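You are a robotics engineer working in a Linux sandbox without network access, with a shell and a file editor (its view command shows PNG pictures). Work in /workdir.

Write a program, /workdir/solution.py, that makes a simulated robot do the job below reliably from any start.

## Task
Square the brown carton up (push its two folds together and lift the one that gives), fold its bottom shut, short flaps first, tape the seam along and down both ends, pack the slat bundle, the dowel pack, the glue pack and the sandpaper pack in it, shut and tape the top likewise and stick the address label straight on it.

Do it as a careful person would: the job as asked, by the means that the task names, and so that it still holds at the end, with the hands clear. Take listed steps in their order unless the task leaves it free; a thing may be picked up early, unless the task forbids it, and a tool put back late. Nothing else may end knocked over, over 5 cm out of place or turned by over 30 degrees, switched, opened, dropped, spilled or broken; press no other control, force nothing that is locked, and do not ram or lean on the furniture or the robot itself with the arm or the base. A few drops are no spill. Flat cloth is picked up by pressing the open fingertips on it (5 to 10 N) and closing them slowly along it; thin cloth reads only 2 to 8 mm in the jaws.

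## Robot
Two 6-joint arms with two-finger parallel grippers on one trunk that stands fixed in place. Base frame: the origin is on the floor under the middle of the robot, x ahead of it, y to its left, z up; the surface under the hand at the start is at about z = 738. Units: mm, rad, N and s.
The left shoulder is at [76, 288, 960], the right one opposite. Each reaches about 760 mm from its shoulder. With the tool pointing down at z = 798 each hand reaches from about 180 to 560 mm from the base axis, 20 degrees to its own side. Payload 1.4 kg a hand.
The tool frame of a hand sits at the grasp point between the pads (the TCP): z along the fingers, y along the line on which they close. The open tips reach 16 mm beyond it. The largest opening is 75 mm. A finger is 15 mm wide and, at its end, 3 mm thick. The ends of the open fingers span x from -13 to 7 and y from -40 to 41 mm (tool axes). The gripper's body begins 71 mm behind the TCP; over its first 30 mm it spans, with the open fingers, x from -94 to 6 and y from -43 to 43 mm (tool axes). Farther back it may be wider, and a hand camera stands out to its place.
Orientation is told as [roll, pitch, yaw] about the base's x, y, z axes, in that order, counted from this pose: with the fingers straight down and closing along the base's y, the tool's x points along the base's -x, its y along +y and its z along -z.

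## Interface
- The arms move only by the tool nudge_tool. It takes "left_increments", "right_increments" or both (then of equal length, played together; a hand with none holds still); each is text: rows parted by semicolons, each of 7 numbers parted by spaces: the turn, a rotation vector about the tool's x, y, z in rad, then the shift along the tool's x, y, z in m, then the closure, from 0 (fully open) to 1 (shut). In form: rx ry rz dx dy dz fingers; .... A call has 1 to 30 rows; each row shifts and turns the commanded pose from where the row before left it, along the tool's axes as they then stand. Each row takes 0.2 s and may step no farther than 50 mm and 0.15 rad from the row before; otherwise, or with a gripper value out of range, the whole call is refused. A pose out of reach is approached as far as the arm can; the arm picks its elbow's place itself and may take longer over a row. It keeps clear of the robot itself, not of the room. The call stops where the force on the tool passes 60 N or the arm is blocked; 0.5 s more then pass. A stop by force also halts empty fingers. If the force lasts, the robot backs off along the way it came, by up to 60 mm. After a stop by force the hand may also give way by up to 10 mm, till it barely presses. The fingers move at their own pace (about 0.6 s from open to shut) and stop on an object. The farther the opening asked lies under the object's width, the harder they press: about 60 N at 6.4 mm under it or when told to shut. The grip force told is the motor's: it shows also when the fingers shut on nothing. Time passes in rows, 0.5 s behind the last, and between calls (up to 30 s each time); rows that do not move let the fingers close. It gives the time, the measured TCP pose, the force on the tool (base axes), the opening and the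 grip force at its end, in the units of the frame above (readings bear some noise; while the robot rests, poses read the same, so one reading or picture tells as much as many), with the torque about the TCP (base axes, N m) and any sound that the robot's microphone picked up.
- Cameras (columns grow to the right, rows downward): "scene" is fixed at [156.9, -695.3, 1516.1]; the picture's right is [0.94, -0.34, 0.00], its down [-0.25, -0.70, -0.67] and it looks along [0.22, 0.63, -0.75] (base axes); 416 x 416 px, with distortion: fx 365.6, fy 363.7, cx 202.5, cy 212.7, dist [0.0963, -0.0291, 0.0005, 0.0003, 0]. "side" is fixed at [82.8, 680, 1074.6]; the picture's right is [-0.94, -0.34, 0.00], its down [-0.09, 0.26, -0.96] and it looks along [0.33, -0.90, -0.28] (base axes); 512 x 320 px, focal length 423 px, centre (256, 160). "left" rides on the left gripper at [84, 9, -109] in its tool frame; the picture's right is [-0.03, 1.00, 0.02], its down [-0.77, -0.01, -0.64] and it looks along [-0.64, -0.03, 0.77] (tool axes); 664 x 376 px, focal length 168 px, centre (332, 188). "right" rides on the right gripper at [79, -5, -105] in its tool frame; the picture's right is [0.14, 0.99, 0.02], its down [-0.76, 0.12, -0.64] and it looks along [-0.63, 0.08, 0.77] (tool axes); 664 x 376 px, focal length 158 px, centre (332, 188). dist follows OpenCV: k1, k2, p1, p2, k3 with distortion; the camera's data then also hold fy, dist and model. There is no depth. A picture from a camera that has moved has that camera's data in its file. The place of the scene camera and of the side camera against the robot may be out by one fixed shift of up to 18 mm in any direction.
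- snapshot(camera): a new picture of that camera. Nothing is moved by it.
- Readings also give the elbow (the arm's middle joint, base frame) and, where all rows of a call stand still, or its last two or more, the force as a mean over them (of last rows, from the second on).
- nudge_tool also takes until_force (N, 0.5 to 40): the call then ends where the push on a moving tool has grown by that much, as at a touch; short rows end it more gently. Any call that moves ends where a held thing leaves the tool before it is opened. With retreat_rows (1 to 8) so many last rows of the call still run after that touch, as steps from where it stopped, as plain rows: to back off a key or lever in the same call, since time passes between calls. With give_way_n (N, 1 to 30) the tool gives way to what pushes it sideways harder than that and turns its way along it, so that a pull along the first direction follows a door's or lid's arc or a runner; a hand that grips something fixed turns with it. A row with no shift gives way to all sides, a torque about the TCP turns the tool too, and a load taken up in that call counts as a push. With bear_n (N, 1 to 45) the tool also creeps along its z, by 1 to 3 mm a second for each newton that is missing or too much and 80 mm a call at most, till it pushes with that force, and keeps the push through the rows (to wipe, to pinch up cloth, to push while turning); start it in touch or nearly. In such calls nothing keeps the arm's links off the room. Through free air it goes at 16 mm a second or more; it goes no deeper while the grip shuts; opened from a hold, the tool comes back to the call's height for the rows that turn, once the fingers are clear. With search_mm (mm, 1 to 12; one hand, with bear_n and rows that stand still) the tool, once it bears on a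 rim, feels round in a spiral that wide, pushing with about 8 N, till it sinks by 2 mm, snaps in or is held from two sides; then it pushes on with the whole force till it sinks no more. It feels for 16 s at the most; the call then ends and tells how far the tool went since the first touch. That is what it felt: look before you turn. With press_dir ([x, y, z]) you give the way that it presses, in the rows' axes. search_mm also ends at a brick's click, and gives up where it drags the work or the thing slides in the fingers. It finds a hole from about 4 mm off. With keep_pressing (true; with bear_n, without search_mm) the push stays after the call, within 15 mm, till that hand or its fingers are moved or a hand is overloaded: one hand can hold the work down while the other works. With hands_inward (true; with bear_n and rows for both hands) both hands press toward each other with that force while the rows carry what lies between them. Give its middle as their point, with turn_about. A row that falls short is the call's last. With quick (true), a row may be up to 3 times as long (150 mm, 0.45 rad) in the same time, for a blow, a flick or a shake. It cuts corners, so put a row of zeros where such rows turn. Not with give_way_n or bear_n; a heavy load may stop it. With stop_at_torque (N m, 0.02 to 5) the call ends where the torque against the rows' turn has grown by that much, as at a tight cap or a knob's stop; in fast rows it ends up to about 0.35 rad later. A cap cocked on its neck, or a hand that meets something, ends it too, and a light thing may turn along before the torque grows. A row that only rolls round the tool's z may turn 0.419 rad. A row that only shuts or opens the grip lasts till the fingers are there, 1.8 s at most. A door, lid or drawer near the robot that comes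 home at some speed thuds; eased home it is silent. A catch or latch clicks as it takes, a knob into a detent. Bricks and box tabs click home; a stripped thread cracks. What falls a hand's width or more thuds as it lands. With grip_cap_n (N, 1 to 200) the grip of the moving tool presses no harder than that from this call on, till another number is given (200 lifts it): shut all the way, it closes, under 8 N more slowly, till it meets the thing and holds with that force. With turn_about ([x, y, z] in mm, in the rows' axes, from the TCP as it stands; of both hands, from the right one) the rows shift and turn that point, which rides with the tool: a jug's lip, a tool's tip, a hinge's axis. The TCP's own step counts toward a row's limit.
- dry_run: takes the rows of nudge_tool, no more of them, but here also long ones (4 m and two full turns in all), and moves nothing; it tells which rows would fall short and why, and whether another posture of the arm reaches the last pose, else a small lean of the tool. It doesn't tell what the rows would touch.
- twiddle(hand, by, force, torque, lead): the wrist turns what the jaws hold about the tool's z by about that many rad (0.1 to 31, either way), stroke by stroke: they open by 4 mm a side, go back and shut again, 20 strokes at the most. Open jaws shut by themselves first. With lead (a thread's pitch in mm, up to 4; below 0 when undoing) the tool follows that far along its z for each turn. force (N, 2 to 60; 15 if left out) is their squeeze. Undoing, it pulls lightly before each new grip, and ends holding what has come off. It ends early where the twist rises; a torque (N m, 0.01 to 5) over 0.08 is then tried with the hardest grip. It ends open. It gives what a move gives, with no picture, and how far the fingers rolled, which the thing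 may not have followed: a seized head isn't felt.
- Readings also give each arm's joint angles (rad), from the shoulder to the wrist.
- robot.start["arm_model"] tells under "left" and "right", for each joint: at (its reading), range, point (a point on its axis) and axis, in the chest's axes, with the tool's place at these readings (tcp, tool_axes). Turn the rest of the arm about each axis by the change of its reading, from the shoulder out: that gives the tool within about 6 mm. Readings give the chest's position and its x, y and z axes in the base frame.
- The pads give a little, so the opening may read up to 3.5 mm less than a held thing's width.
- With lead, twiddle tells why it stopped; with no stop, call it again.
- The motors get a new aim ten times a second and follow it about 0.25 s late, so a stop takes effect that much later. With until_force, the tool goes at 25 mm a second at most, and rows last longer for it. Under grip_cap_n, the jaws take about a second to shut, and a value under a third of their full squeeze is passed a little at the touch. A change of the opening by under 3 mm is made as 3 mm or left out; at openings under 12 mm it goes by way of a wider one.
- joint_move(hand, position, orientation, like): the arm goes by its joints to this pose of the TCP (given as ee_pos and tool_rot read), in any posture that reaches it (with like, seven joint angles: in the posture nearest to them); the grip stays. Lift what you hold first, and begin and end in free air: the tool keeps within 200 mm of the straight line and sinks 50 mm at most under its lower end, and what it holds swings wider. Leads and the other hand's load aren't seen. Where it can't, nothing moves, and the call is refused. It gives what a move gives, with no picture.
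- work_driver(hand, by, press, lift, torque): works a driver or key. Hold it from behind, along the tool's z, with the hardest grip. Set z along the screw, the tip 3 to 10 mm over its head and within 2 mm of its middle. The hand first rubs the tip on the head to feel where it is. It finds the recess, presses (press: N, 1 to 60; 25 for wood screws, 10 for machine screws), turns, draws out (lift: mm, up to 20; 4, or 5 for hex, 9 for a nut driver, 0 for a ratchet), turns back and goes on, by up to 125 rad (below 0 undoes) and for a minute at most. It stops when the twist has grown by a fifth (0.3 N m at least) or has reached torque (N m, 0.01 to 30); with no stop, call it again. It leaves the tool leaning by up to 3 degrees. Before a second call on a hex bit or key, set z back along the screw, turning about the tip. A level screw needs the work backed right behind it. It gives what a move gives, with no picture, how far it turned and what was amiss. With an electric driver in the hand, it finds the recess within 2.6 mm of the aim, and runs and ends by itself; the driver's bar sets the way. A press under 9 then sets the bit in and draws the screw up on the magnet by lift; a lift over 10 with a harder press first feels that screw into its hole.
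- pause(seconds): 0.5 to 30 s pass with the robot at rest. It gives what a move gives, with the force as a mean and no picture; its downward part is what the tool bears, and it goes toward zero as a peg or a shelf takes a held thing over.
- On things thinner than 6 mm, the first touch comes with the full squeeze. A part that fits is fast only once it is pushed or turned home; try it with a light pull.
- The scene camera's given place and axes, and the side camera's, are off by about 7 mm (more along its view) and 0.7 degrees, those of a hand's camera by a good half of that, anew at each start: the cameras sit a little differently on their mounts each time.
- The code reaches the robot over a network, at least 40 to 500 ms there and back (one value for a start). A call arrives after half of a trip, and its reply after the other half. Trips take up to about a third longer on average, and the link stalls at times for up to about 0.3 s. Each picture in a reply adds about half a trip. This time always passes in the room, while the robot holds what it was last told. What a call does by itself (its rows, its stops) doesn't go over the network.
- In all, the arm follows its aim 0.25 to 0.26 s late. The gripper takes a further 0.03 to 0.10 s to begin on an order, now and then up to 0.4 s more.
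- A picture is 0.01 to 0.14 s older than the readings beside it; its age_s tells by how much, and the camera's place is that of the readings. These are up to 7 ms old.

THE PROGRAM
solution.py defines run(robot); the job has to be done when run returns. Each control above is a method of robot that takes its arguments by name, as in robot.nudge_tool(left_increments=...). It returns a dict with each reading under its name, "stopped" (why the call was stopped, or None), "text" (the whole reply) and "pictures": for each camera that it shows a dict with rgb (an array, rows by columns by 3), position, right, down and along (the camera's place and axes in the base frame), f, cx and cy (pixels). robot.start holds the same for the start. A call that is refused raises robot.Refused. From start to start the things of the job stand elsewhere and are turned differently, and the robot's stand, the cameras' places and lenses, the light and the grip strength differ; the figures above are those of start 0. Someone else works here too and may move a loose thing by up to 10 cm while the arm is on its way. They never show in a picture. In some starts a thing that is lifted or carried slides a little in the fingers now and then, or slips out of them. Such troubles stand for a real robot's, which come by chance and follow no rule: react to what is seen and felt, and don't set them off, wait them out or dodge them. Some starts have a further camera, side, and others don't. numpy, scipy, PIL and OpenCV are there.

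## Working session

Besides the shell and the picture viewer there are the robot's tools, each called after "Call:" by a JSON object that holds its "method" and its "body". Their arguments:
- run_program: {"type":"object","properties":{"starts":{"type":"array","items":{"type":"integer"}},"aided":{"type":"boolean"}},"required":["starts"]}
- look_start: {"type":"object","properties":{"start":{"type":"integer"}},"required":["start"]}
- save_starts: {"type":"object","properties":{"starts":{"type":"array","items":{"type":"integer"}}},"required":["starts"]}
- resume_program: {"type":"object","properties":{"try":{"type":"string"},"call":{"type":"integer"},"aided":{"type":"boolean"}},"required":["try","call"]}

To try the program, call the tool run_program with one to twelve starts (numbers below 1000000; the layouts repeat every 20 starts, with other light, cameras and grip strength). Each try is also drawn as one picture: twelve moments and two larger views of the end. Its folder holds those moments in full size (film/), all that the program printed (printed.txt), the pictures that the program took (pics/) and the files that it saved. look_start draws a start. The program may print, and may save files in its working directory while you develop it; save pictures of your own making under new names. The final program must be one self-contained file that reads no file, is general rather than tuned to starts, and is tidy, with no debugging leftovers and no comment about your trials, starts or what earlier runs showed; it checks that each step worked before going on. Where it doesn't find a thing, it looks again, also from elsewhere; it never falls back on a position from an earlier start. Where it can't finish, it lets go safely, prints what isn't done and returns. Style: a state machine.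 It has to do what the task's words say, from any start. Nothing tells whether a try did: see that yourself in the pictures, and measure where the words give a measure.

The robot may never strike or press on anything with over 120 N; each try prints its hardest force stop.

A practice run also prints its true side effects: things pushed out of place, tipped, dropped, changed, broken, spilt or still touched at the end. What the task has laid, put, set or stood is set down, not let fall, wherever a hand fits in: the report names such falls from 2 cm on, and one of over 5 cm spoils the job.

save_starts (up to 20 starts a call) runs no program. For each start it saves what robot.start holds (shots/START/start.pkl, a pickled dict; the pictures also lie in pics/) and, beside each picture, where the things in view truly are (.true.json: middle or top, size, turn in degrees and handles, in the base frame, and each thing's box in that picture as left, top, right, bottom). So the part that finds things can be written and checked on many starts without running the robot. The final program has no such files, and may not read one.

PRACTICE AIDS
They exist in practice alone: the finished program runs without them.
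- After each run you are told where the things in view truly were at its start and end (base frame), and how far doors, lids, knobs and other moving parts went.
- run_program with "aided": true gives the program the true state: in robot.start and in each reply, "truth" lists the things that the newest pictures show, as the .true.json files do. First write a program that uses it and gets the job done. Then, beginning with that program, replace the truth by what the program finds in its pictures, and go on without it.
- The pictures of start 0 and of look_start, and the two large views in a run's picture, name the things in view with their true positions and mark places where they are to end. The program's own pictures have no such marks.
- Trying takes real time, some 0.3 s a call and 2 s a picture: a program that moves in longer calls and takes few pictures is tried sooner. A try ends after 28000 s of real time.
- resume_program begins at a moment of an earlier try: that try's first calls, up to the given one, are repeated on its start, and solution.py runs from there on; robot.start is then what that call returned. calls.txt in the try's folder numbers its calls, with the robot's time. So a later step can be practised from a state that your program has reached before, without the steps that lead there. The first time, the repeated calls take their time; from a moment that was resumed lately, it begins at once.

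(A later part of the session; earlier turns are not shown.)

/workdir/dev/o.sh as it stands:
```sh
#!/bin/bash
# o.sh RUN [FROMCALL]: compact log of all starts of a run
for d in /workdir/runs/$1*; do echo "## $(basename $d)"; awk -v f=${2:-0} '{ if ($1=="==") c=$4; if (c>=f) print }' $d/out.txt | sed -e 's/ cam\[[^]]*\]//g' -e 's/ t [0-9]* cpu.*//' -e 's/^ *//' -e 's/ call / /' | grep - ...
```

```bash
cd /workdir/dev; ./o.sh ../runs/099_start234 400 | cut -c1-220 | tail -70; echo ------; tail -8 ../runs/099_start218/out.txt | cut -c1-200
```

```text
## 099_start234
== recover 408
415 inspect C(377 -13 y-64 p0 s2|90 53 92 52) q0.67
== ready_gun 415
419 plan move the tape gun 10 r az124 tilt15
>> 424 stopped in row 10 (right hand): the force on the tool passed its limit at 62 N (the readings are from after the stop); the commanded pose is now the m
TROUBLE 424 ready_gun the move ended early: stopped in row 10 (right hand): the force on the tool passed its limit at 62 N (the readings are from after the stop); the com
peek 425 axis 0 C(376 -14 y-64 p0 s2|90 52 96 51)  [364 99 296] [-28 -486 45]
== recover 425
437 inspect C(377 -14 y-64 p0 s2|89 53 93 52) q0.67
== ready_gun 437
441 plan move the tape gun 75 r az125 tilt15
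>> 447 stopped in row 9 (right hand): the force on the tool passed its limit at 62 N (the readings are from after the stop); the commanded pose is now the me
TROUBLE 447 ready_gun the move ended early: stopped in row 9 (right hand): the force on the tool passed its limit at 62 N (the readings are from after the stop); the comm
peek 448 axis 0 C(376 -14 y-64 p0 s2|90 52 96 51)  [364 100 299] [-23 -504 55]
== recover 448
460 inspect C(377 -13 y-63 p0 s2|89 53 94 52) q0.66
== ready_gun 460
464 plan move the tape gun 92 r az65 tilt31
467 see tape  1 False (29 -541 y-54) d0 err [-2 0 0] fit 0.22/0.91
TROUBLE 471 ready_gun the tape gun has moved 92 shift_gun>pick>check_on
== recover 471
477 inspect C(377 -13 y-64 p0 s2|90 52 95 52) q0.72
== ready_gun 477
481 plan move the tape gun 92 r az65 tilt31
483 see tape  1 False (29 -542 y-55) d2 err [-2 -1 -1] fit 0.38/0.91
TROUBLE 485 ready_gun the tape gun isn't in the hand 92 shift_gun>pick
peek 486 axis 0 C(376 -14 y-64 p0 s2|90 52 96 51)  [364 100 299] [-30 -477 15]
== recover 486
494 inspect C(377 -13 y-64 p0 s2|90 53 93 52) q0.68
== ready_gun 498
502 plan move the tape gun 184 r az66 tilt31
505 see tape  1 False (28 -542 y-54) d2 err [-3 -1 0] fit 0.40/0.91
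TROUBLE 507 ready_gun the tape gun isn't in the hand 184 shift_gun>pick
peek 508 axis 0 C(376 -14 y-64 p0 s2|90 52 96 51)  [364 100 302] [-32 -478 17]
== recover 508
516 inspect C(378 -13 y-64 p0 s2|90 53 95 52) q0.66
== ready_gun 520
== give_up 520
DONE
------
   1290 glance C(401 35 y136 p0 s1|90 90 90 90) q0.74
   1298 inspect C(400 33 y135 p0 s-0|90 90 90 90) q0.73
== turn_round call 1298 t 2344 cpu 252
   1298 plan push it along 29 l az0 tilt10 cam[-7 -7 -1] r az72 tilt10 cam[-5 9 1]
   1302 glance C(400 35 y136 p0 s1|90 90 90 90) q0.76
   1310 inspect C(400 33 y134 p0 s-0|90 90 90 90) q0.74
== turn_round call 1310 t 2367 cpu 255
STOP turn_round
```

```bash
cd /workdir/dev; cat hook.py; grep -n "MOST_VISITS" job.py; wc -l *.py | tail -3; grep -n "^def \|^class \|    def " job.py
```

```text
# ================= development harness
import re, pickle, time, traceback, sys, os
np.set_printoptions(precision=0, suppress=True, linewidth=200, floatmode='fixed', formatter={'float':lambda v:'%.0f'%v})
_out=open('out.txt','w')
def LOG(*a): _out.write(' '.join(map(str,a))+'\n'); _out.flush()
def show(c): return 'C(%.0f %.0f y%.0f p%.0f s%.0f|%.0f %.0f %.0f %.0f)'%(c.x,c.y,*np.degrees(c[3:10]))
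def xyy(T): return '(%.0f %.0f y%.0f)'%(T[0,3],T[1,3],np.degrees(yaw_of(T)))
def dsc(R): z=R[:3,2]; return 'az%.0f tilt%.0f cam%s'%(np.degrees(math.atan2(z[1],z[0])),np.degrees(math.acos(np.clip(-z[2],-1,1))),R[:3,0]*10)
class Proxy:
    def __init__(s,r): s.r=r; s.n=0; s.start=r.start; s.Refused=r.Refused; s.truth={}; s.fresh={}; s.t=0
    def take(s,r):
        s.n+=1; s.t=r.get('time',s.t); return r
    def snapshot(s,**k):
        r=s.take(s.r.snapshot(**k)); t={t['name'].replace('brown carton ',''):t for t in r.get('truth') or []}; s.truth.update(t); s.fresh.update(t); return r
    def nudge_tool(s,**k):
        r=s.last=s.take(s.r.nudge_tool(**k)); s.fresh={}
        extra=[l for l in r['text'].split('\n') if l and not l.startswith(('stops so','time','left_','right_','chest')) and 'joints allow' not in l]
        if extra: LOG('   >>',s.n,*[e[:150] for e in extra])
        return r
    def joint_move(s,**k):
        b=s.last[k['hand']+'_ee_pos']
        try: r=s.take(s.r.joint_move(**k))
        except s.Refused as e: LOG('   >> jm refused',str(e)[:120]); raise
        d=np.linalg.norm(np.subtract(r[k['hand']+'_ee_pos'],b)); s.fresh={}
        if d>4 or r['stopped'] or r['time']-s.last['time']>6: LOG('   >> jm',s.n,k['hand'],'%.0f'%d,r['stopped'],'%.1f'%(r['time']-s.last['time']))
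        return r
    def pause(s,**k): s.fresh={}; return s.take(s.r.pause(**k))
def true_carton(t,prior,top):
    A=[];B=[]; a=[v for v in (t.get('left wall',{}).get('now'),t.get('right wall',{}).get('now'),180-t['back wall']['now'] if 'back wall' in t else None) if v is not None]
    if not a: return None
    s,c=math.sin(rad(a[0])),math.cos(rad(a[0])); W=dict(front=(87*s,87*c,50.5),back=(-87*s,-87*c,50.5),left=(0,122,46.5),right=(0,-122,46.5))
    for n,(px,py,h) in W.items():
        for e,sg in(('top',1),('bottom',-1)):
            k='%s %s flap'%(n,e)
            if k in t: A.append([px,py,sg*h]); B.append(t[k]['pivot'])
        k=n+' wall' if n!='front' else 'brown carton'
        if k in t: A.append([px,py,0]); B.append(t[k]['centre'])
    A=np.array(A,float);B=np.array(B,float)
    if len(A)<3 or np.linalg.svd(A-A.mean(0))[1][1]<20: return None
    R=Rotation.align_vectors(B-B.mean(0),A-A.mean(0))[0].as_matrix(); p=B.mean(0)-R@A.mean(0)
    RP[0]=frame(p,R); top=top and R[2,2]>-.7; z=R[:,2]*(1 if top else -1); x=R[:,1]; lying=abs(z[2])<.7
    x=x*np.sign(np.cross(z,x)[2] if lying else x[:2]@(math.cos(prior.yaw),math.sin(prior.yaw))); M=np.column_stack([x,np.cross(z,x),z]).T@R
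    b=M@(*W['back'][:2],0); fl=list(prior[6:10]); miss=[]
    for n,w in W.items():
        d=M@(*w[:2],0); side=(0 if d[0]>0 else 2) if n in('left','right') else (1 if d[1]>0 else 3); k='%s %s flap'%(n,'top' if top else 'bottom')
        if k in t: fl[side]=rad(t[k]['now'])
        else: miss.append(side)
    tilt=np.degrees(max(abs(x[2]),abs(z[2]) if lying else math.acos(np.clip(z[2],-1,1))))
    other=[round(v['now']) for k,v in t.items() if ('bottom' if top else 'top')+' flap' in k and abs(v['now']-90*top)>6]
    return Carton(p[0],p[1],prior.floor,math.atan2(x[1],x[0]),SQUARE*lying,math.atan(b[0]/b[1]),*fl,SQUARE*top),miss,('TILT %.0f '%tilt if tilt>4 else '')+('other %s'%other if other else '')
class Dev(Job):
    looks=[]
    def truth(s):
        r=s.arms.robot; return true_carton(r.fresh,s.carton,bool(s.carton.other_flaps))
    def see_carton(s,views,*a,**k):
        r=s.arms.robot; who=sys._getframe(1).f_code.co_name; prior=s.carton
        if FAKE: return True
        t=s.truth()
        if t is None and r.truth: r.snapshot(camera='scene'); t=s.truth()
        if SAVE: Dev.looks.append(dict(call=r.n,who=who,state=s.state,prior=tuple(prior),truth=t and tuple(t[0]),miss=t and t[1],note=t and t[2],views=[dict(v.__dict__,image=cv2.imencode('.png',np.uint8(np.exp(v.image)-7.5))[1],free=np.packbits(v.free)) for v in views]))
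        if TRUE_CARTON:
            ok=t is not None
            if ok: s.carton=t[0]
            LOG('  ',r.n,who,show(s.carton),*(t[1:] if ok else ['NONE']))
        else:
            ok=Job.see_carton(s,views,*a,**k); bad=False
            if t:
                d=np.array(s.carton)-t[0]; d[3]=wrap(d[3],math.pi); d[[6+i for i in t[1]]]=0
                if max(t[0].flap1,t[0].flap3)>.3: d[[6,8]]=0
                bad=np.hypot(*d[:2])>9 or np.abs(d[3:6]).max()>.07 or np.abs(d[6:10]).max()>.2 and s.state!='tape' or 'TILT' in t[2]
            LOG('  ',r.n,who,show(s.carton),NOTE.pop(),*([] if ok else ['!! FAILED']),*(['!! true',show(t[0]),t[2]] if bad else []))
        return ok
    def see_thing(s,thing,views,reach):
        if FAKE: return True
        b=thing.pose; ok=Job.see_thing(s,thing,views,reach); t=s.arms.robot.fresh.get({'tape gun':'red tape gun','label':'address label'}.get(thing.name,thing.name))
        if SAVE: Dev.looks.append(dict(call=s.arms.robot.n,who='thing',name=thing.name,prior=b,half=thing.half,truth=t,views=[dict(v.__dict__,image=cv2.imencode('.png',np.uint8(np.exp(v.image)-7.5))[1],free=np.packbits(v.free)) for v in views]))
        LOG('  ',s.arms.robot.n,'see',thing.name[:5],len(views),ok,xyy(thing.pose),'d%.0f'%apart(b,thing.pose),*(['err',np.r_[thing.pose[:2,3]-t['centre'][:2],np.degrees(wrap(yaw_of(thing.pose)-rad(t['yaw']),SQUARE))]] if t else []),NOTE.pop()); NOTE.clear(); return ok
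    def part_with(s,*a): return None if FAKE else Job.part_with(s,*a)
    def see_label(s,views,near): return near if FAKE else Job.see_label(s,views,near)
    def plan(s,options,scenes,purpose):
        t=time.process_time(); ways=Job.plan(s,options,scenes,purpose)
        LOG('  ',s.arms.robot.n,'plan',purpose,'%.0f'%LAST[0],*['%s %s'%(h[0],dsc(options[h].poses[w,1])) for h,w in ways.items()]); return ways
    def choose_places(s):
        f=FAKE and '/tmp/fake/%d/places.pkl'%s.arms.robot.r.layout
        if f and os.path.exists(f): s.places=pickle.load(open(f,'rb')); return s.clear_space
        r=Job.choose_places(s)
        if f: pickle.dump(s.places,open(f,'wb'))
        return r
    def take_stock(s,views):
        if not FAKE:
            try: Job.take_stock(s,views)
            finally: Dev.looks.append(dict(call=s.arms.robot.n,who='survey',truth=dict(s.arms.robot.truth),floor=s.floor,table=s.table,views=[dict(v.__dict__,image=cv2.imencode('.png',np.uint8(np.exp(v.image)-7.5))[1],free=np.packbits(v.free)) for v in views]))
            T=s.arms.robot.truth; LOG('   found',*['%s %.0f/%.2f'%(n[:4],np.linalg.norm(t.pose[:2,3]-T[k]['centre'][:2]),t.clarity) for n,t in s.things.items() for k in [{'tape gun':'red tape gun','label':'address label'}.get(n,n)] if k in T],'floor err %.1f'%(s.floor+11.5-T['slat bundle']['centre'][2]) if T else ''); return
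        F=pickle.load(open('/workdir/dev/found.pkl','rb')); N=s.arms.robot.r.layout; s.table,th=F[N%20]; s.floor=s.table[2,3]+50; rng=np.random.default_rng(N)
        D=np.eye(4) if N<20 else placed(*rng.uniform(-4,4,2),0) if N<1000 else placed(400+rng.uniform(-25,25),rng.uniform(-40,40),0,rad(rng.uniform(-8,8)))@placed(-400,0,0); s.table=D@s.table
        for n,(p,h) in th.items():
            k=s.things[n]=Thing(n); k.pose,k.half=D@p,h
            if N>=20 and n in PACKS[1:]: k.half=vec(*KINDS[n][0])*rng.uniform(.95,1.07); k.pose[2,3]=s.floor+k.half[2]
        s.carton=s.last_seen=Carton(0,0,s.floor,0,SQUARE,rad(88)).moved(s.things.pop('flat carton').pose)
def why(hand,T,boxes,opening=0,carried=NO_BALLS,other=None):
    q,m=joints_for(hand,T); b=arm_balls(hand,q,opening,carried); g=np.array([gap_to_box(b,*x)[0] for x in boxes]); i,j=np.unravel_index(g.argmin(),g.shape)
    LOG('     why',hand,T[:3,3],dsc(T),'q',np.round(q,2).tolist(),'m %.2f self %.0f box %d ball %d gap %.0f'%(m,gap_to_self(hand,b)[0],i,j-len(carried),g.min()),'' if other is None else 'other %.0f'%gap_between(b,other)[0])
_moves=open('moves.txt','w'); _play=Arms.play; FLOOR=[0]
def play(s,tracks,**k):
    try: _play(s,tracks,**k)
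    finally: _moves.write('%d '%s.robot.n+' | '.join('%s %s e%s F%s w%.0f'%(h[0],s.tip(h)-FLOOR[0]*EZ,s.tip(h)-apply(s.aimed[h],TIP),vec(*s.reading[h+'_force']),s.width(h)) for h in HANDS if h in tracks or np.linalg.norm(s.reading[h+'_force'])>4)+'\n'); _moves.flush()
Arms.play=play
_route=Arms.route
def route(s,h,g,b,alone=False):
    p=_route(s,h,g,b,alone)
    if not p:
        for T in (s.aimed[h],g): why(h,T,b,s.width(h),s.carried[h],s.balls(OTHER[h]))
    return p
Arms.route=route
NOTE=[]; RP=[0]; LAST=[0]; _choose=choose
def choose(*a):
    r=_choose(*a); LAST[0]=r[0]; return r
def dump(job):
    d=dict(job.__dict__); d['arms']={k:v for k,v in job.arms.__dict__.items() if k not in('robot','look')}; d['things']={n:t.__dict__ for n,t in job.things.items()}; d['packed']=[t.name for t in job.packed]; d['carton']=job.carton and tuple(job.carton); d['held']={}; d['views']=[]; d['lost']=[]; d['last_seen']=d['interrupted']=None
    return pickle.dumps(d)
def PEEK(job,*cams):
    if FAKE: return
    r=job.arms.robot
    for c in cams or ('scene',):
        try: r.snapshot(camera=c)
        except r.Refused: r.snapshot(camera='scene')
    t=job.truth(); LOG('     peek',r.n,*(['axis %.0f'%np.degrees(math.acos(np.clip(-RP[0][2,2],-1,1)))] if t else []),*([show(t[0]),t[2]] if t else []),*[job.arms.tip(h)-(0,0,job.floor) for h in HANDS],*([{k:v for k,v in r.fresh.get('address label',{}).items() if k not in('name','box','size')}] if 'label' in job.state else []))
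def pack_views(views): return [dict(v.__dict__,image=cv2.imencode('.png',np.uint8(np.exp(v.image)-7.5))[1],free=np.packbits(v.free)) for v in views]
def TRUE_LABEL(job,near,views):
    r=job.arms.robot; t=r.fresh.get('address label'); Dev.looks.append(dict(call=r.n,who='label',near=near,truth=t,views=pack_views(views)))
    return t and 'true %s tilt %d'%(xyy(inverse(near)@placed(*t['centre'],yaw_of(near)+wrap(rad(t['yaw']+90)-yaw_of(near),math.pi))),t['tilt'])
def TROUBLE(job,n,e):
    LOG('TROUBLE',job.arms.robot.n,n,e,'%.0f'%LAST[0],'>'.join(f.name for f in traceback.extract_tb(e.__traceback__)[2:]))
    if job.carton and not isinstance(e,Moved): PEEK(job)
def run(robot):
    global FAKE
    FAKE=type(robot).__name__=='Fake'; r=Proxy(robot); states={}; Dev.looks=[]
    global RESUME
    if isinstance(RESUME,list): RESUME=min(RESUME,key=lambda R:np.abs(np.subtract(pickle.loads(pickle.load(open(R[0]+'/states.pkl','rb'))[R[1]])['arms']['reading']['right_ee_pos'],robot.start['right_ee_pos'])).max())
    if RESUME:
        d=pickle.loads(pickle.load(open(RESUME[0]+'/states.pkl','rb'))[RESUME[1]]); r.start=d['arms']['reading']; job=Dev(r); a=job.arms; a.__dict__.update(d.pop('arms')); job.__dict__.update(d); r.n=RESUME[1]
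        job.things={n:Thing(n) for n in d['things']}
        for n,t in job.things.items(): t.__dict__.update(d['things'][n])
        job.packed=[job.things[n] for n in d['packed']]; job.carton=job.last_seen=Carton(*d['carton']); job.setbacks.clear(); job.visits.clear(); state=getattr(job,RESUME[2] or job.state)
        if FAKE: robot.T=dict(a.command); robot.start.update(a.reading)
        gun=job.things['tape gun']
        if gun.home is None: gun.home=d.get('gun_home')
        if RESUME[3:]:
            r.n=RESUME[3]; a.reading=robot.start; a.command['right']=a.read_pose('right'); a.in_doubt.add('right'); a.opening={'right':0,'left':75.}
            if np.linalg.norm((a.command['left']-a.read_pose('left'))[:3,3])>15: a.command['left']=a.read_pose('left'); a.in_doubt.add('left')
            a.aimed={h:a.pose(h) for h in HANDS}; job.held={'right':(gun,TAPING_GRIP)}; job.interrupted=job.tape; state=job.recover
    else: job=Dev(r); state=job.survey
    if FAKE: robot.job=job; job.arms.look=lambda h:type('V',(),dict(pose=job.arms.pose(h)@CAMERA,hand=h,project=lambda p:p,colours=lambda p:p,shows=lambda p:p[...,0]<0))
    try:
        while state:
            FLOOR[0]=job.floor; n=job.state=state.__name__
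            if n!='recover': states.setdefault(r.n,dump(job))
            LOG('==',n,'call',r.n,'t %.0f cpu %.0f'%(r.t,time.process_time()))
            if n==STOP[0] and job.strips>=STOP[1] or max(job.setbacks.values(),default=0)>=TROUBLES or job.visits[n]>(30 if n in("stand_up","recover") else 15): LOG('STOP',n); break
            state=job.advance(state)
            if FAKE and os.environ.get('PACKS') and state==job.fold_short:
                job.carton=job.carton._replace(other_flaps=SQUARE,shear=0.); state=None if job.packed else job.pack
            if n=='choose_places': LOG('   floor %.1f'%job.floor,show(job.carton),*[k+xyy(T) for k,T in job.places.items()])
        else: LOG('DONE')
    except Exception: LOG('CRASH',traceback.format_exc()[-900:])
    pickle.dump(states,open('states.pkl','wb'))
    if SAVE and not FAKE: pickle.dump(Dev.looks,open('looks.pkl','wb'))
RESUME=None; STOP=('',0); TROUBLES=3; TRUE_CARTON=False; SAVE=True
27:MOST_SETBACKS, MOST_VISITS = 6, {"clear_space": 35, "stand_up": 60, "ready_gun": 35, "pack": 40, "recover": 70}
1026:        if self.visits[name] > MOST_VISITS.get(name, 20) or self.setbacks[name] >= MOST_SETBACKS:
    30 x_pad.py
   232 xlib.py
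  9145 total
30:def stroke(angle, deepest, distance, force):
37:def lower_pad(turns):
41:def top_of(carton):
45:def gun_poses(carton, rows, grip=TAPING_GRIP):
50:def gun_options(carton):
55:def taping_options(carton):
63:def gun_grips(side, rolls, rows=GRIPS_ON_HANDLE):
70:def gun_core(gun):
75:def squaring_poses(place):
83:def drawn_out(T):
87:def pinning_options(spot, holding):
94:class Job(Bench):
97:    def __init__(self, robot):
105:    def end_in_work(self):
109:    def survey(self):
124:    def choose_places(self):
130:        def clear(places, x, y):
148:    def work_zones(self):
156:    def is_handy(self, pack, poses, rating=10):
162:    def shift_pack(self, pack):
167:    def carry_aside(self, pack, anywhere, margin, reach):
198:    def rake(self, pack, anywhere):
208:        def check():
223:    def clear_space(self):
234:    def lay_out(self):
239:    def square(self):
248:    def open_folds(self):
273:        def let_down(why):
277:        def raise_to(angle, force):
306:    def push_over(self):
312:        def straddling(angle, force=0.0, out=0.0):
333:    def stand_up(self):
370:    def carton_way(self, side, place, rise, count):
390:    def pinch_way(flaps, grips):
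395:    def pinch(self, hand, way, opening):
407:    def release(self, hand):
412:    def fold_short(self):
425:    def fold_long(self):
432:    def fold_one(self, sides, deepest):
438:    def flap_point(self, side, step):
441:    def approach_flaps(self, sides, strokes):
454:        def poses(h, first, last, count):
462:    def push_flap(self, sides, hand, deepest):
490:    def overfold(self, deepest):
500:    def crease(self, sides):
528:        def bend(first, last, force=5.0):
551:    def ready_gun(self):
570:    def ease_of(self, grip, poses):
574:    def gun_spots(self, side, degrees, margin=25):
581:    def spots_near_gun(self):
589:    def room_round_gun(self, poses, plenty=10.0):
594:    def grips_on_gun(self, grips, liking):
602:    def shift_gun(self, goals):
636:    def rake_gun(self):
651:        def check():
658:    def right_gun(self):
687:    def taping_scenes(self):
690:    def tape(self):
722:    def check_tape(self):
747:    def turn_round(self):
757:    def return_gun(self):
769:    def tip_over(self):
811:    def slot_for(self, pack):
817:    def pack(self):
845:    def plan_laying(self, carton, grips, ease=math.inf):
856:    def see_label(self, views, near):
865:    def take_label(self):
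889:    def lay_label(self):
916:    def pin_label(self):
931:    def free_label(self):
940:    def press_label(self):
952:    def check_label(self):
965:    def let_go(self):
984:    def has_fallen_in(self, pack):
989:    def recover(self):
1008:    def give_up(self):
1019:    def withdraw(self):
1022:    def advance(self, state):
1044:def run(robot):
```

```bash
cd /workdir/dev; ./o.sh ../runs/099_start234 300 | cut -c1-200 | head -50; echo; ./o.sh ../runs/099_start218 1080 | cut -c1-200 | head -50
```

```text
## 099_start234
== stand_up 308
== fold_short 308
== fold_long 308
308 plan crease a flap 26 l az-64 tilt75
325 inspect C(381 -6 y-63 p0 s2|89 -7 96 42) q0.71
== fold_long 325
325 plan crease a flap 27 l az-70 tilt45
342 inspect C(383 -9 y-64 p0 s2|89 25 96 43) q0.67
== fold_long 342
342 plan fold the flaps 27 l az-82 tilt50 r az0 tilt50
push 42 F2.0 -> 34 r58 slid 2
push 51 F3.9 -> 46 r57 slid 3
push 63 F5.5 -> 61 r57 slid 3
push 78 F6.5 -> 78 r56 slid 3
push 92 F7.3 -> 91 r56 slid 3
361 inspect C(382 -10 y-64 p0 s2|90 52 95 41) q0.74
== fold_long 361
361 plan fold the flaps 27 l az-77 tilt30 r az14 tilt60
push 58 F2.0 -> 57 r57 slid 2
push 74 F3.0 -> 73 r56 slid 3
push 90 F3.9 -> 90 r56 slid 5
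375 inspect C(376 -14 y-64 p0 s2|90 53 94 52) q0.70
== fold_long 375
== ready_gun 375
380 plan move the tape gun 73 r az7 tilt31
TROUBLE 385 ready_gun the tape gun isn't in the hand 73 shift_gun>pick
peek 386 axis 0 C(376 -14 y-64 p0 s2|90 52 96 51)  [370 102 289] [-12 -489 18]
== recover 386
395 inspect C(376 -13 y-64 p0 s2|90 53 94 52) q0.66
== ready_gun 399
403 plan move the tape gun 10 r az124 tilt15
>> 407 stopped in row 5 (right hand): the force on the tool passed its limit at 60 N (the readings are from after the stop); the commanded pose is now the me
TROUBLE 407 ready_gun the move ended early: stopped in row 5 (right hand): the force on the tool passed its limit at 60 N (the readings are from after the stop); the comm
peek 408 axis 0 C(376 -14 y-64 p0 s2|90 52 96 51)  [364 98 293] [-31 -473 18]
== recover 408
415 inspect C(377 -13 y-64 p0 s2|90 53 92 52) q0.67
== ready_gun 415
419 plan move the tape gun 10 r az124 tilt15
>> 424 stopped in row 10 (right hand): the force on the tool passed its limit at 62 N (the readings are from after the stop); the commanded pose is now the m
TROUBLE 424 ready_gun the move ended early: stopped in row 10 (right hand): the force on the tool passed its limit at 62 N (the readings are from after the stop); the com
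peek 425 axis 0 C(376 -14 y-64 p0 s2|90 52 96 51)  [364 99 296] [-28 -486 45]
== recover 425
437 inspect C(377 -14 y-64 p0 s2|89 53 93 52) q0.67
== ready_gun 437
441 plan move the tape gun 75 r az125 tilt15
>> 447 stopped in row 9 (right hand): the force on the tool passed its limit at 62 N (the readings are from after the stop); the commanded pose is now the me
TROUBLE 447 ready_gun the move ended early: stopped in row 9 (right hand): the force on the tool passed its limit at 62 N (the readings are from after the stop); the comm
peek 448 axis 0 C(376 -14 y-64 p0 s2|90 52 96 51)  [364 100 299] [-23 -504 55]
== recover 448

## 099_start218
== ready_gun 1082
1086 plan move the tape gun 182 r az-68 tilt15
== ready_gun 1097
== tape 1101
1101 plan tape the seam 18 l az-66 tilt36 r az24 tilt80
roll (165, -65) [164 2 -61] [0 -1 0] [-73 -1 8]
roll (140, -65) [141 1 -65] [0 -2 0] [-73 -1 8]
>> 1118 heard: rip
roll (137, -65) [134 1 -63] [-3 -2 0] [-72 -3 9]
>> 1119 heard: snap, rip
roll (137, -32) [134 -5 -36] [-3 1 0] [-72 -3 9]
>> 1120 heard: rip
roll (137, -4) [135 -2 -10] [-3 2 0] [-72 -3 9]
roll (143, 8) [139 3 8] [-3 0 0] [-73 -2 8]
roll (140, 36) [137 2 36] [-3 -1 0] [-73 -2 8]
roll (106, 36) [101 3 40] [-3 -3 0] [-73 -2 8]
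roll (106, 11) [100 -2 16] [-3 -2 0] [-73 -2 8]
roll (106, 13) [102 -4 12] [-3 0 -1] [-73 -2 8]
>> 1126 heard: rip
roll (68, 13) [73 -1 12] [-3 1 -1] [-73 -2 8]
>> 1127 heard: rip
roll (25, 13) [31 -2 12] [-3 2 -1] [-73 -2 8]
>> 1128 heard: rip
roll (-18, 13) [-10 1 13] [-3 1 0] [-73 -2 8]
roll (-12, 50) [-17 3 50] [-3 -1 0] [-73 -2 8]
>> 1131 heard: snap
== check_tape 1137
1142 inspect C(376 -18 y-66 p0 s0|90 90 90 90) q0.74
tape [74 72 72 69 70 71 49 44] unseen 0 [227 -135 126] 
== turn_round 1144
1144 plan push it along 26 l az-95 tilt40 r az36 tilt20
1159 inspect C(380 -10 y-155 p0 s0|90 90 90 90) q0.16 !! FAILED !! true C(310 32 y-116 p0 s0|90 90 90 90) 
1163 inspect C(309 35 y-117 p0 s1|90 90 90 90) q0.57
== turn_round 1163
1163 plan push it along 28 l az-72 tilt20 r az72 tilt20
1178 inspect C(393 -1 y194 p0 s1|90 90 90 90) q0.73
== turn_round 1178
1178 plan push it along 26 l az-95 tilt40 r az72 tilt20
1190 inspect C(355 36 y154 p0 s0|90 90 90 90) q0.80
== turn_round 1190
1190 plan push it along 29 l az0 tilt10 r az72 tilt10
1202 inspect C(407 36 y139 p0 s0|90 90 90 90) q0.73
== turn_round 1202
1202 plan push it along 29 l az0 tilt10 r az72 tilt10
1214 inspect C(406 36 y138 p0 s0|90 90 90 90) q0.73
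== turn_round 1214
1214 plan push it along 29 l az0 tilt10 r az72 tilt10
1226 inspect C(404 36 y138 p0 s0|90 90 90 90) q0.73
== turn_round 1226
```

```bash
cd /workdir/dev; sed -n 1,110p job.py
```

```text
# ---------------------------------------------------------------- the job
SHORT, LONG = (0, 2), (1, 3)
END = {"right": 0, "left": 2}           # the carton's side that each hand works on
BROAD = {"right": 3, "left": 1}
FLAP_GRIPS = [pinches(reach - 20, FLAP - 14) for reach in REACH_OF_WALL[::-1]] * 2
BACKING = [(0, -14, gap, 0) for gap in (22, 0, 0, 0, 0, 30)]
TAPING_GRIP = frame((-45, -17.5, -4), turn(EY, rad(-10)) @ turn(EZ, math.pi) @ DOWN)
GRIPS_ON_HANDLE = [(x, -17.5, -3, pitch) for x, pitch in ((-115, -48), (-100, -32), (-85, -15), (-68, 0), (-66, 15), (-66, 30), (-66, 42))]
GRIPS_TO_DRAG = [(x, -17.5, -3, pitch) for x in (-90, -115, -138) for pitch in range(-30, 46, 15)]
GRIPS_ON_ROLL = [(35, 9, 30, pitch) for pitch in range(-60, 61, 20)]
ROLLER = placed(140.5, -49.5, 0, rad(45))
# The roller's way, from the middle of the carton's top: along the seam, up, the gun's tilt, and its push along and up.
UP_THE_WALL = [(165, -65, 45, 0, 0), (140, -65, 45, 0, 0), (137, -65, 45, -5, 0), (137, -32, 45, -5, 0), (137, -4, 45, -5, 0),
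               (143, 8, 45, 0, 0), (140, 36, 45, 0, 0)]
ALONG_THE_TOP = [(106, 36, 40, 0, 0), (106, 11, 40, 0, 0), (106, 13, 40, 0, -4), (68, 13, 40, 0, -4), (25, 13, 40, 0, -4),
                 (-18, 13, 40, 0, -4), (-12, 50, 40, 0, 0)]
# The pads' way as the carton is turned over: out from its end, ahead of its middle and above the table.
TIPPING = [(30, -66, 149), (0, -66, 149), (0, -52, 237), (0, -48, 205), (0, -4, 173), (0, 0, 153), (30, 0, 153)]
LABEL_GRIPS = np.array([placed(-47, -aside * math.sin(slant), 0) @ about(1, rad(dip)) @ about(2, slant) @ frame((0, 0, 0), aim(EX, flip * EY))
                        @ placed(3, 0, -9) for slant in np.radians(range(-75, 76, 15)) for aside in (10, 26) for dip in (32, 25, 38) for flip in (1, -1)])
LABEL_SPOTS = np.array([placed(0, aside, 0, yaw) for aside in (40, -40) for yaw in (0, math.pi)])
HANGING_LABEL = vec(*[(x, y, z) for x, z in ((-5, -35), (10, -80)) for y in (-28, 0, 28)])
LAYING = placed(vec(66, 62, 45, 25, 10, 0), 0, vec(130, 100, 80, 58, 38, 19))
DABS = [(25, 0), (-10, 0), (-42, -22), (-42, 22), (0, 24), (42, 22), (42, -22), (0, -24)]
MOST_SETBACKS, MOST_VISITS = 6, {"clear_space": 35, "stand_up": 60, "ready_gun": 35, "pack": 40, "recover": 70}


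def stroke(angle, deepest, distance, force):
    """Steps that push a flap over and let it back: its angle, the fingertips' distance from its hinge and its face, and their push."""
    first, last = math.degrees(angle), 0.53 * deepest
    return [(first, 58, 22, 0), (first, 58, 0, 0), (first + 12, 60, 0, 0.6 * force), (deepest, distance, 0, force),
            (last, 54, 0, 0), (last, 54, 30, 0)]


def lower_pad(turns):
    return TIP - np.sign(turns[..., 2, 1, None]) * EY * WIDEST / 2


def top_of(carton):
    return carton.pose() @ placed(0, 0, TOP)


def gun_poses(carton, rows, grip=TAPING_GRIP):
    along, up, tilt = np.transpose(rows)[:3]
    return top_of(carton)[..., None, :, :] @ placed(along, 0, up) @ about(0, SQUARE) @ about(2, -np.radians(tilt)) @ inverse(ROLLER) @ grip


def gun_options(carton):
    poses = gun_poses(carton, UP_THE_WALL[::3] + ALONG_THE_TOP[2::3])
    return Options(poses.reshape(-1, *poses.shape[-3:]), 22, np.column_stack([apply(inverse(TAPING_GRIP), GUN_BALLS[:, :3]), GUN_BALLS[:, 3] - 6]))


def taping_options(carton):
    """The right hand's way with the gun, and how the open left one may hold both flaps down meanwhile."""
    holds = np.array([placed(along, 0, 4, rad(heading)) @ about(1, rad(-tilt)) @ about(2, math.pi * flip) @ frame(-DOWN @ TIP, DOWN)
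                      for along in (-72, -84, -96) for heading in (0, -15, 15, 30) for tilt in (0, 12, 24, 36) for flip in (0, 1)])
    return {"right": gun_options(carton),
            "left": Options(np.repeat((top_of(carton) @ holds)[:, None], 5, 1), WIDEST, liking=20 * np.abs(holds[:, 1, 1]) + holds[:, 0, 3] / 4)}


def gun_grips(side, rolls, rows=GRIPS_ON_HANDLE):
    """Grips from above for a gun that rests on this side, and how much each is liked. On its edge it can be taken by its roll too."""
    x, y, up, pitch, roll, flip = np.transpose([(*row, roll, flip) for row in rows + GRIPS_ON_ROLL * (side % 2) for roll in rolls for flip in (0, math.pi)])
    grips = placed(x, y, 0) @ about(0, np.radians(roll - 90 * side)) @ about(1, -np.radians(pitch)) @ placed(0, 0, up, flip) @ frame((0, 0, 0), DOWN)
    return grips, -np.abs(x + 40) / 4 - np.abs(pitch) / 10 - 0.7 * np.abs(roll)


def gun_core(gun):
    """The part of the gun's roll that a hand has to keep off, even while the fingers are about the roll."""
    return [(gun.pose @ placed(35, 9, 0), vec(40, 40, 14))]


def squaring_poses(place):
    """The hands beside the folds of the flat carton, and the right one pushing it over."""
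    lean = lambda tilt: place[..., :3, :3] @ aim((math.sin(rad(tilt)), 0, -math.cos(rad(tilt))), -EY)
    at = lambda x, z, tilt: frame((place @ (x, 0, z, 1))[..., :3] - lean(tilt) @ TIP, lean(tilt))
    return {"left": np.stack([at(-228, 45, 50), at(-228, 0, 50), at(-207, 0, 50)], -3),
            "right": np.stack([at(228, 45, -50), at(228, 0, -50), at(-25, 165, -50)], -3)}


def drawn_out(T):
    return shifted(T, T[..., :3, 2] * (-36, -36, 0))


def pinning_options(spot, holding):
    """The left fingertips pin the label while the right hand draws out from where it holds it; then they go all over it."""
    points = apply(spot, [(50, 0, 70), (25, 0, 0), (25, 0, 0), (-42, 22, 0), (-42, -22, 0)])
    return {"right": Options(np.array([[holding, holding, drawn_out(holding)] + [tool_pose("right", ASIDE)] * 2]), 12),
            "left": Options(tips_at(points, TURNS), liking=-10 * TURNS[:, 2, 2])}


class Job(Bench):
    """The states of the job. Each one looks at how things stand, does one step if that is needed, and names the next state."""

    def __init__(self, robot):
        super().__init__(robot)
        self.views, self.places = [], {}
        self.strips, self.label_grip, self.label_spot = 0, None, None
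        self.label_laid = False         # it lies on the carton, but is still in the fingers
        self.label_stuck = False
        self.visits, self.setbacks, self.interrupted = Counter(), Counter(), None

    def end_in_work(self):
        return "top" if self.carton.other_flaps else "bottom"

    # ------------------------------------------------------------ getting ready
    def survey(self):
        arms = self.arms
```

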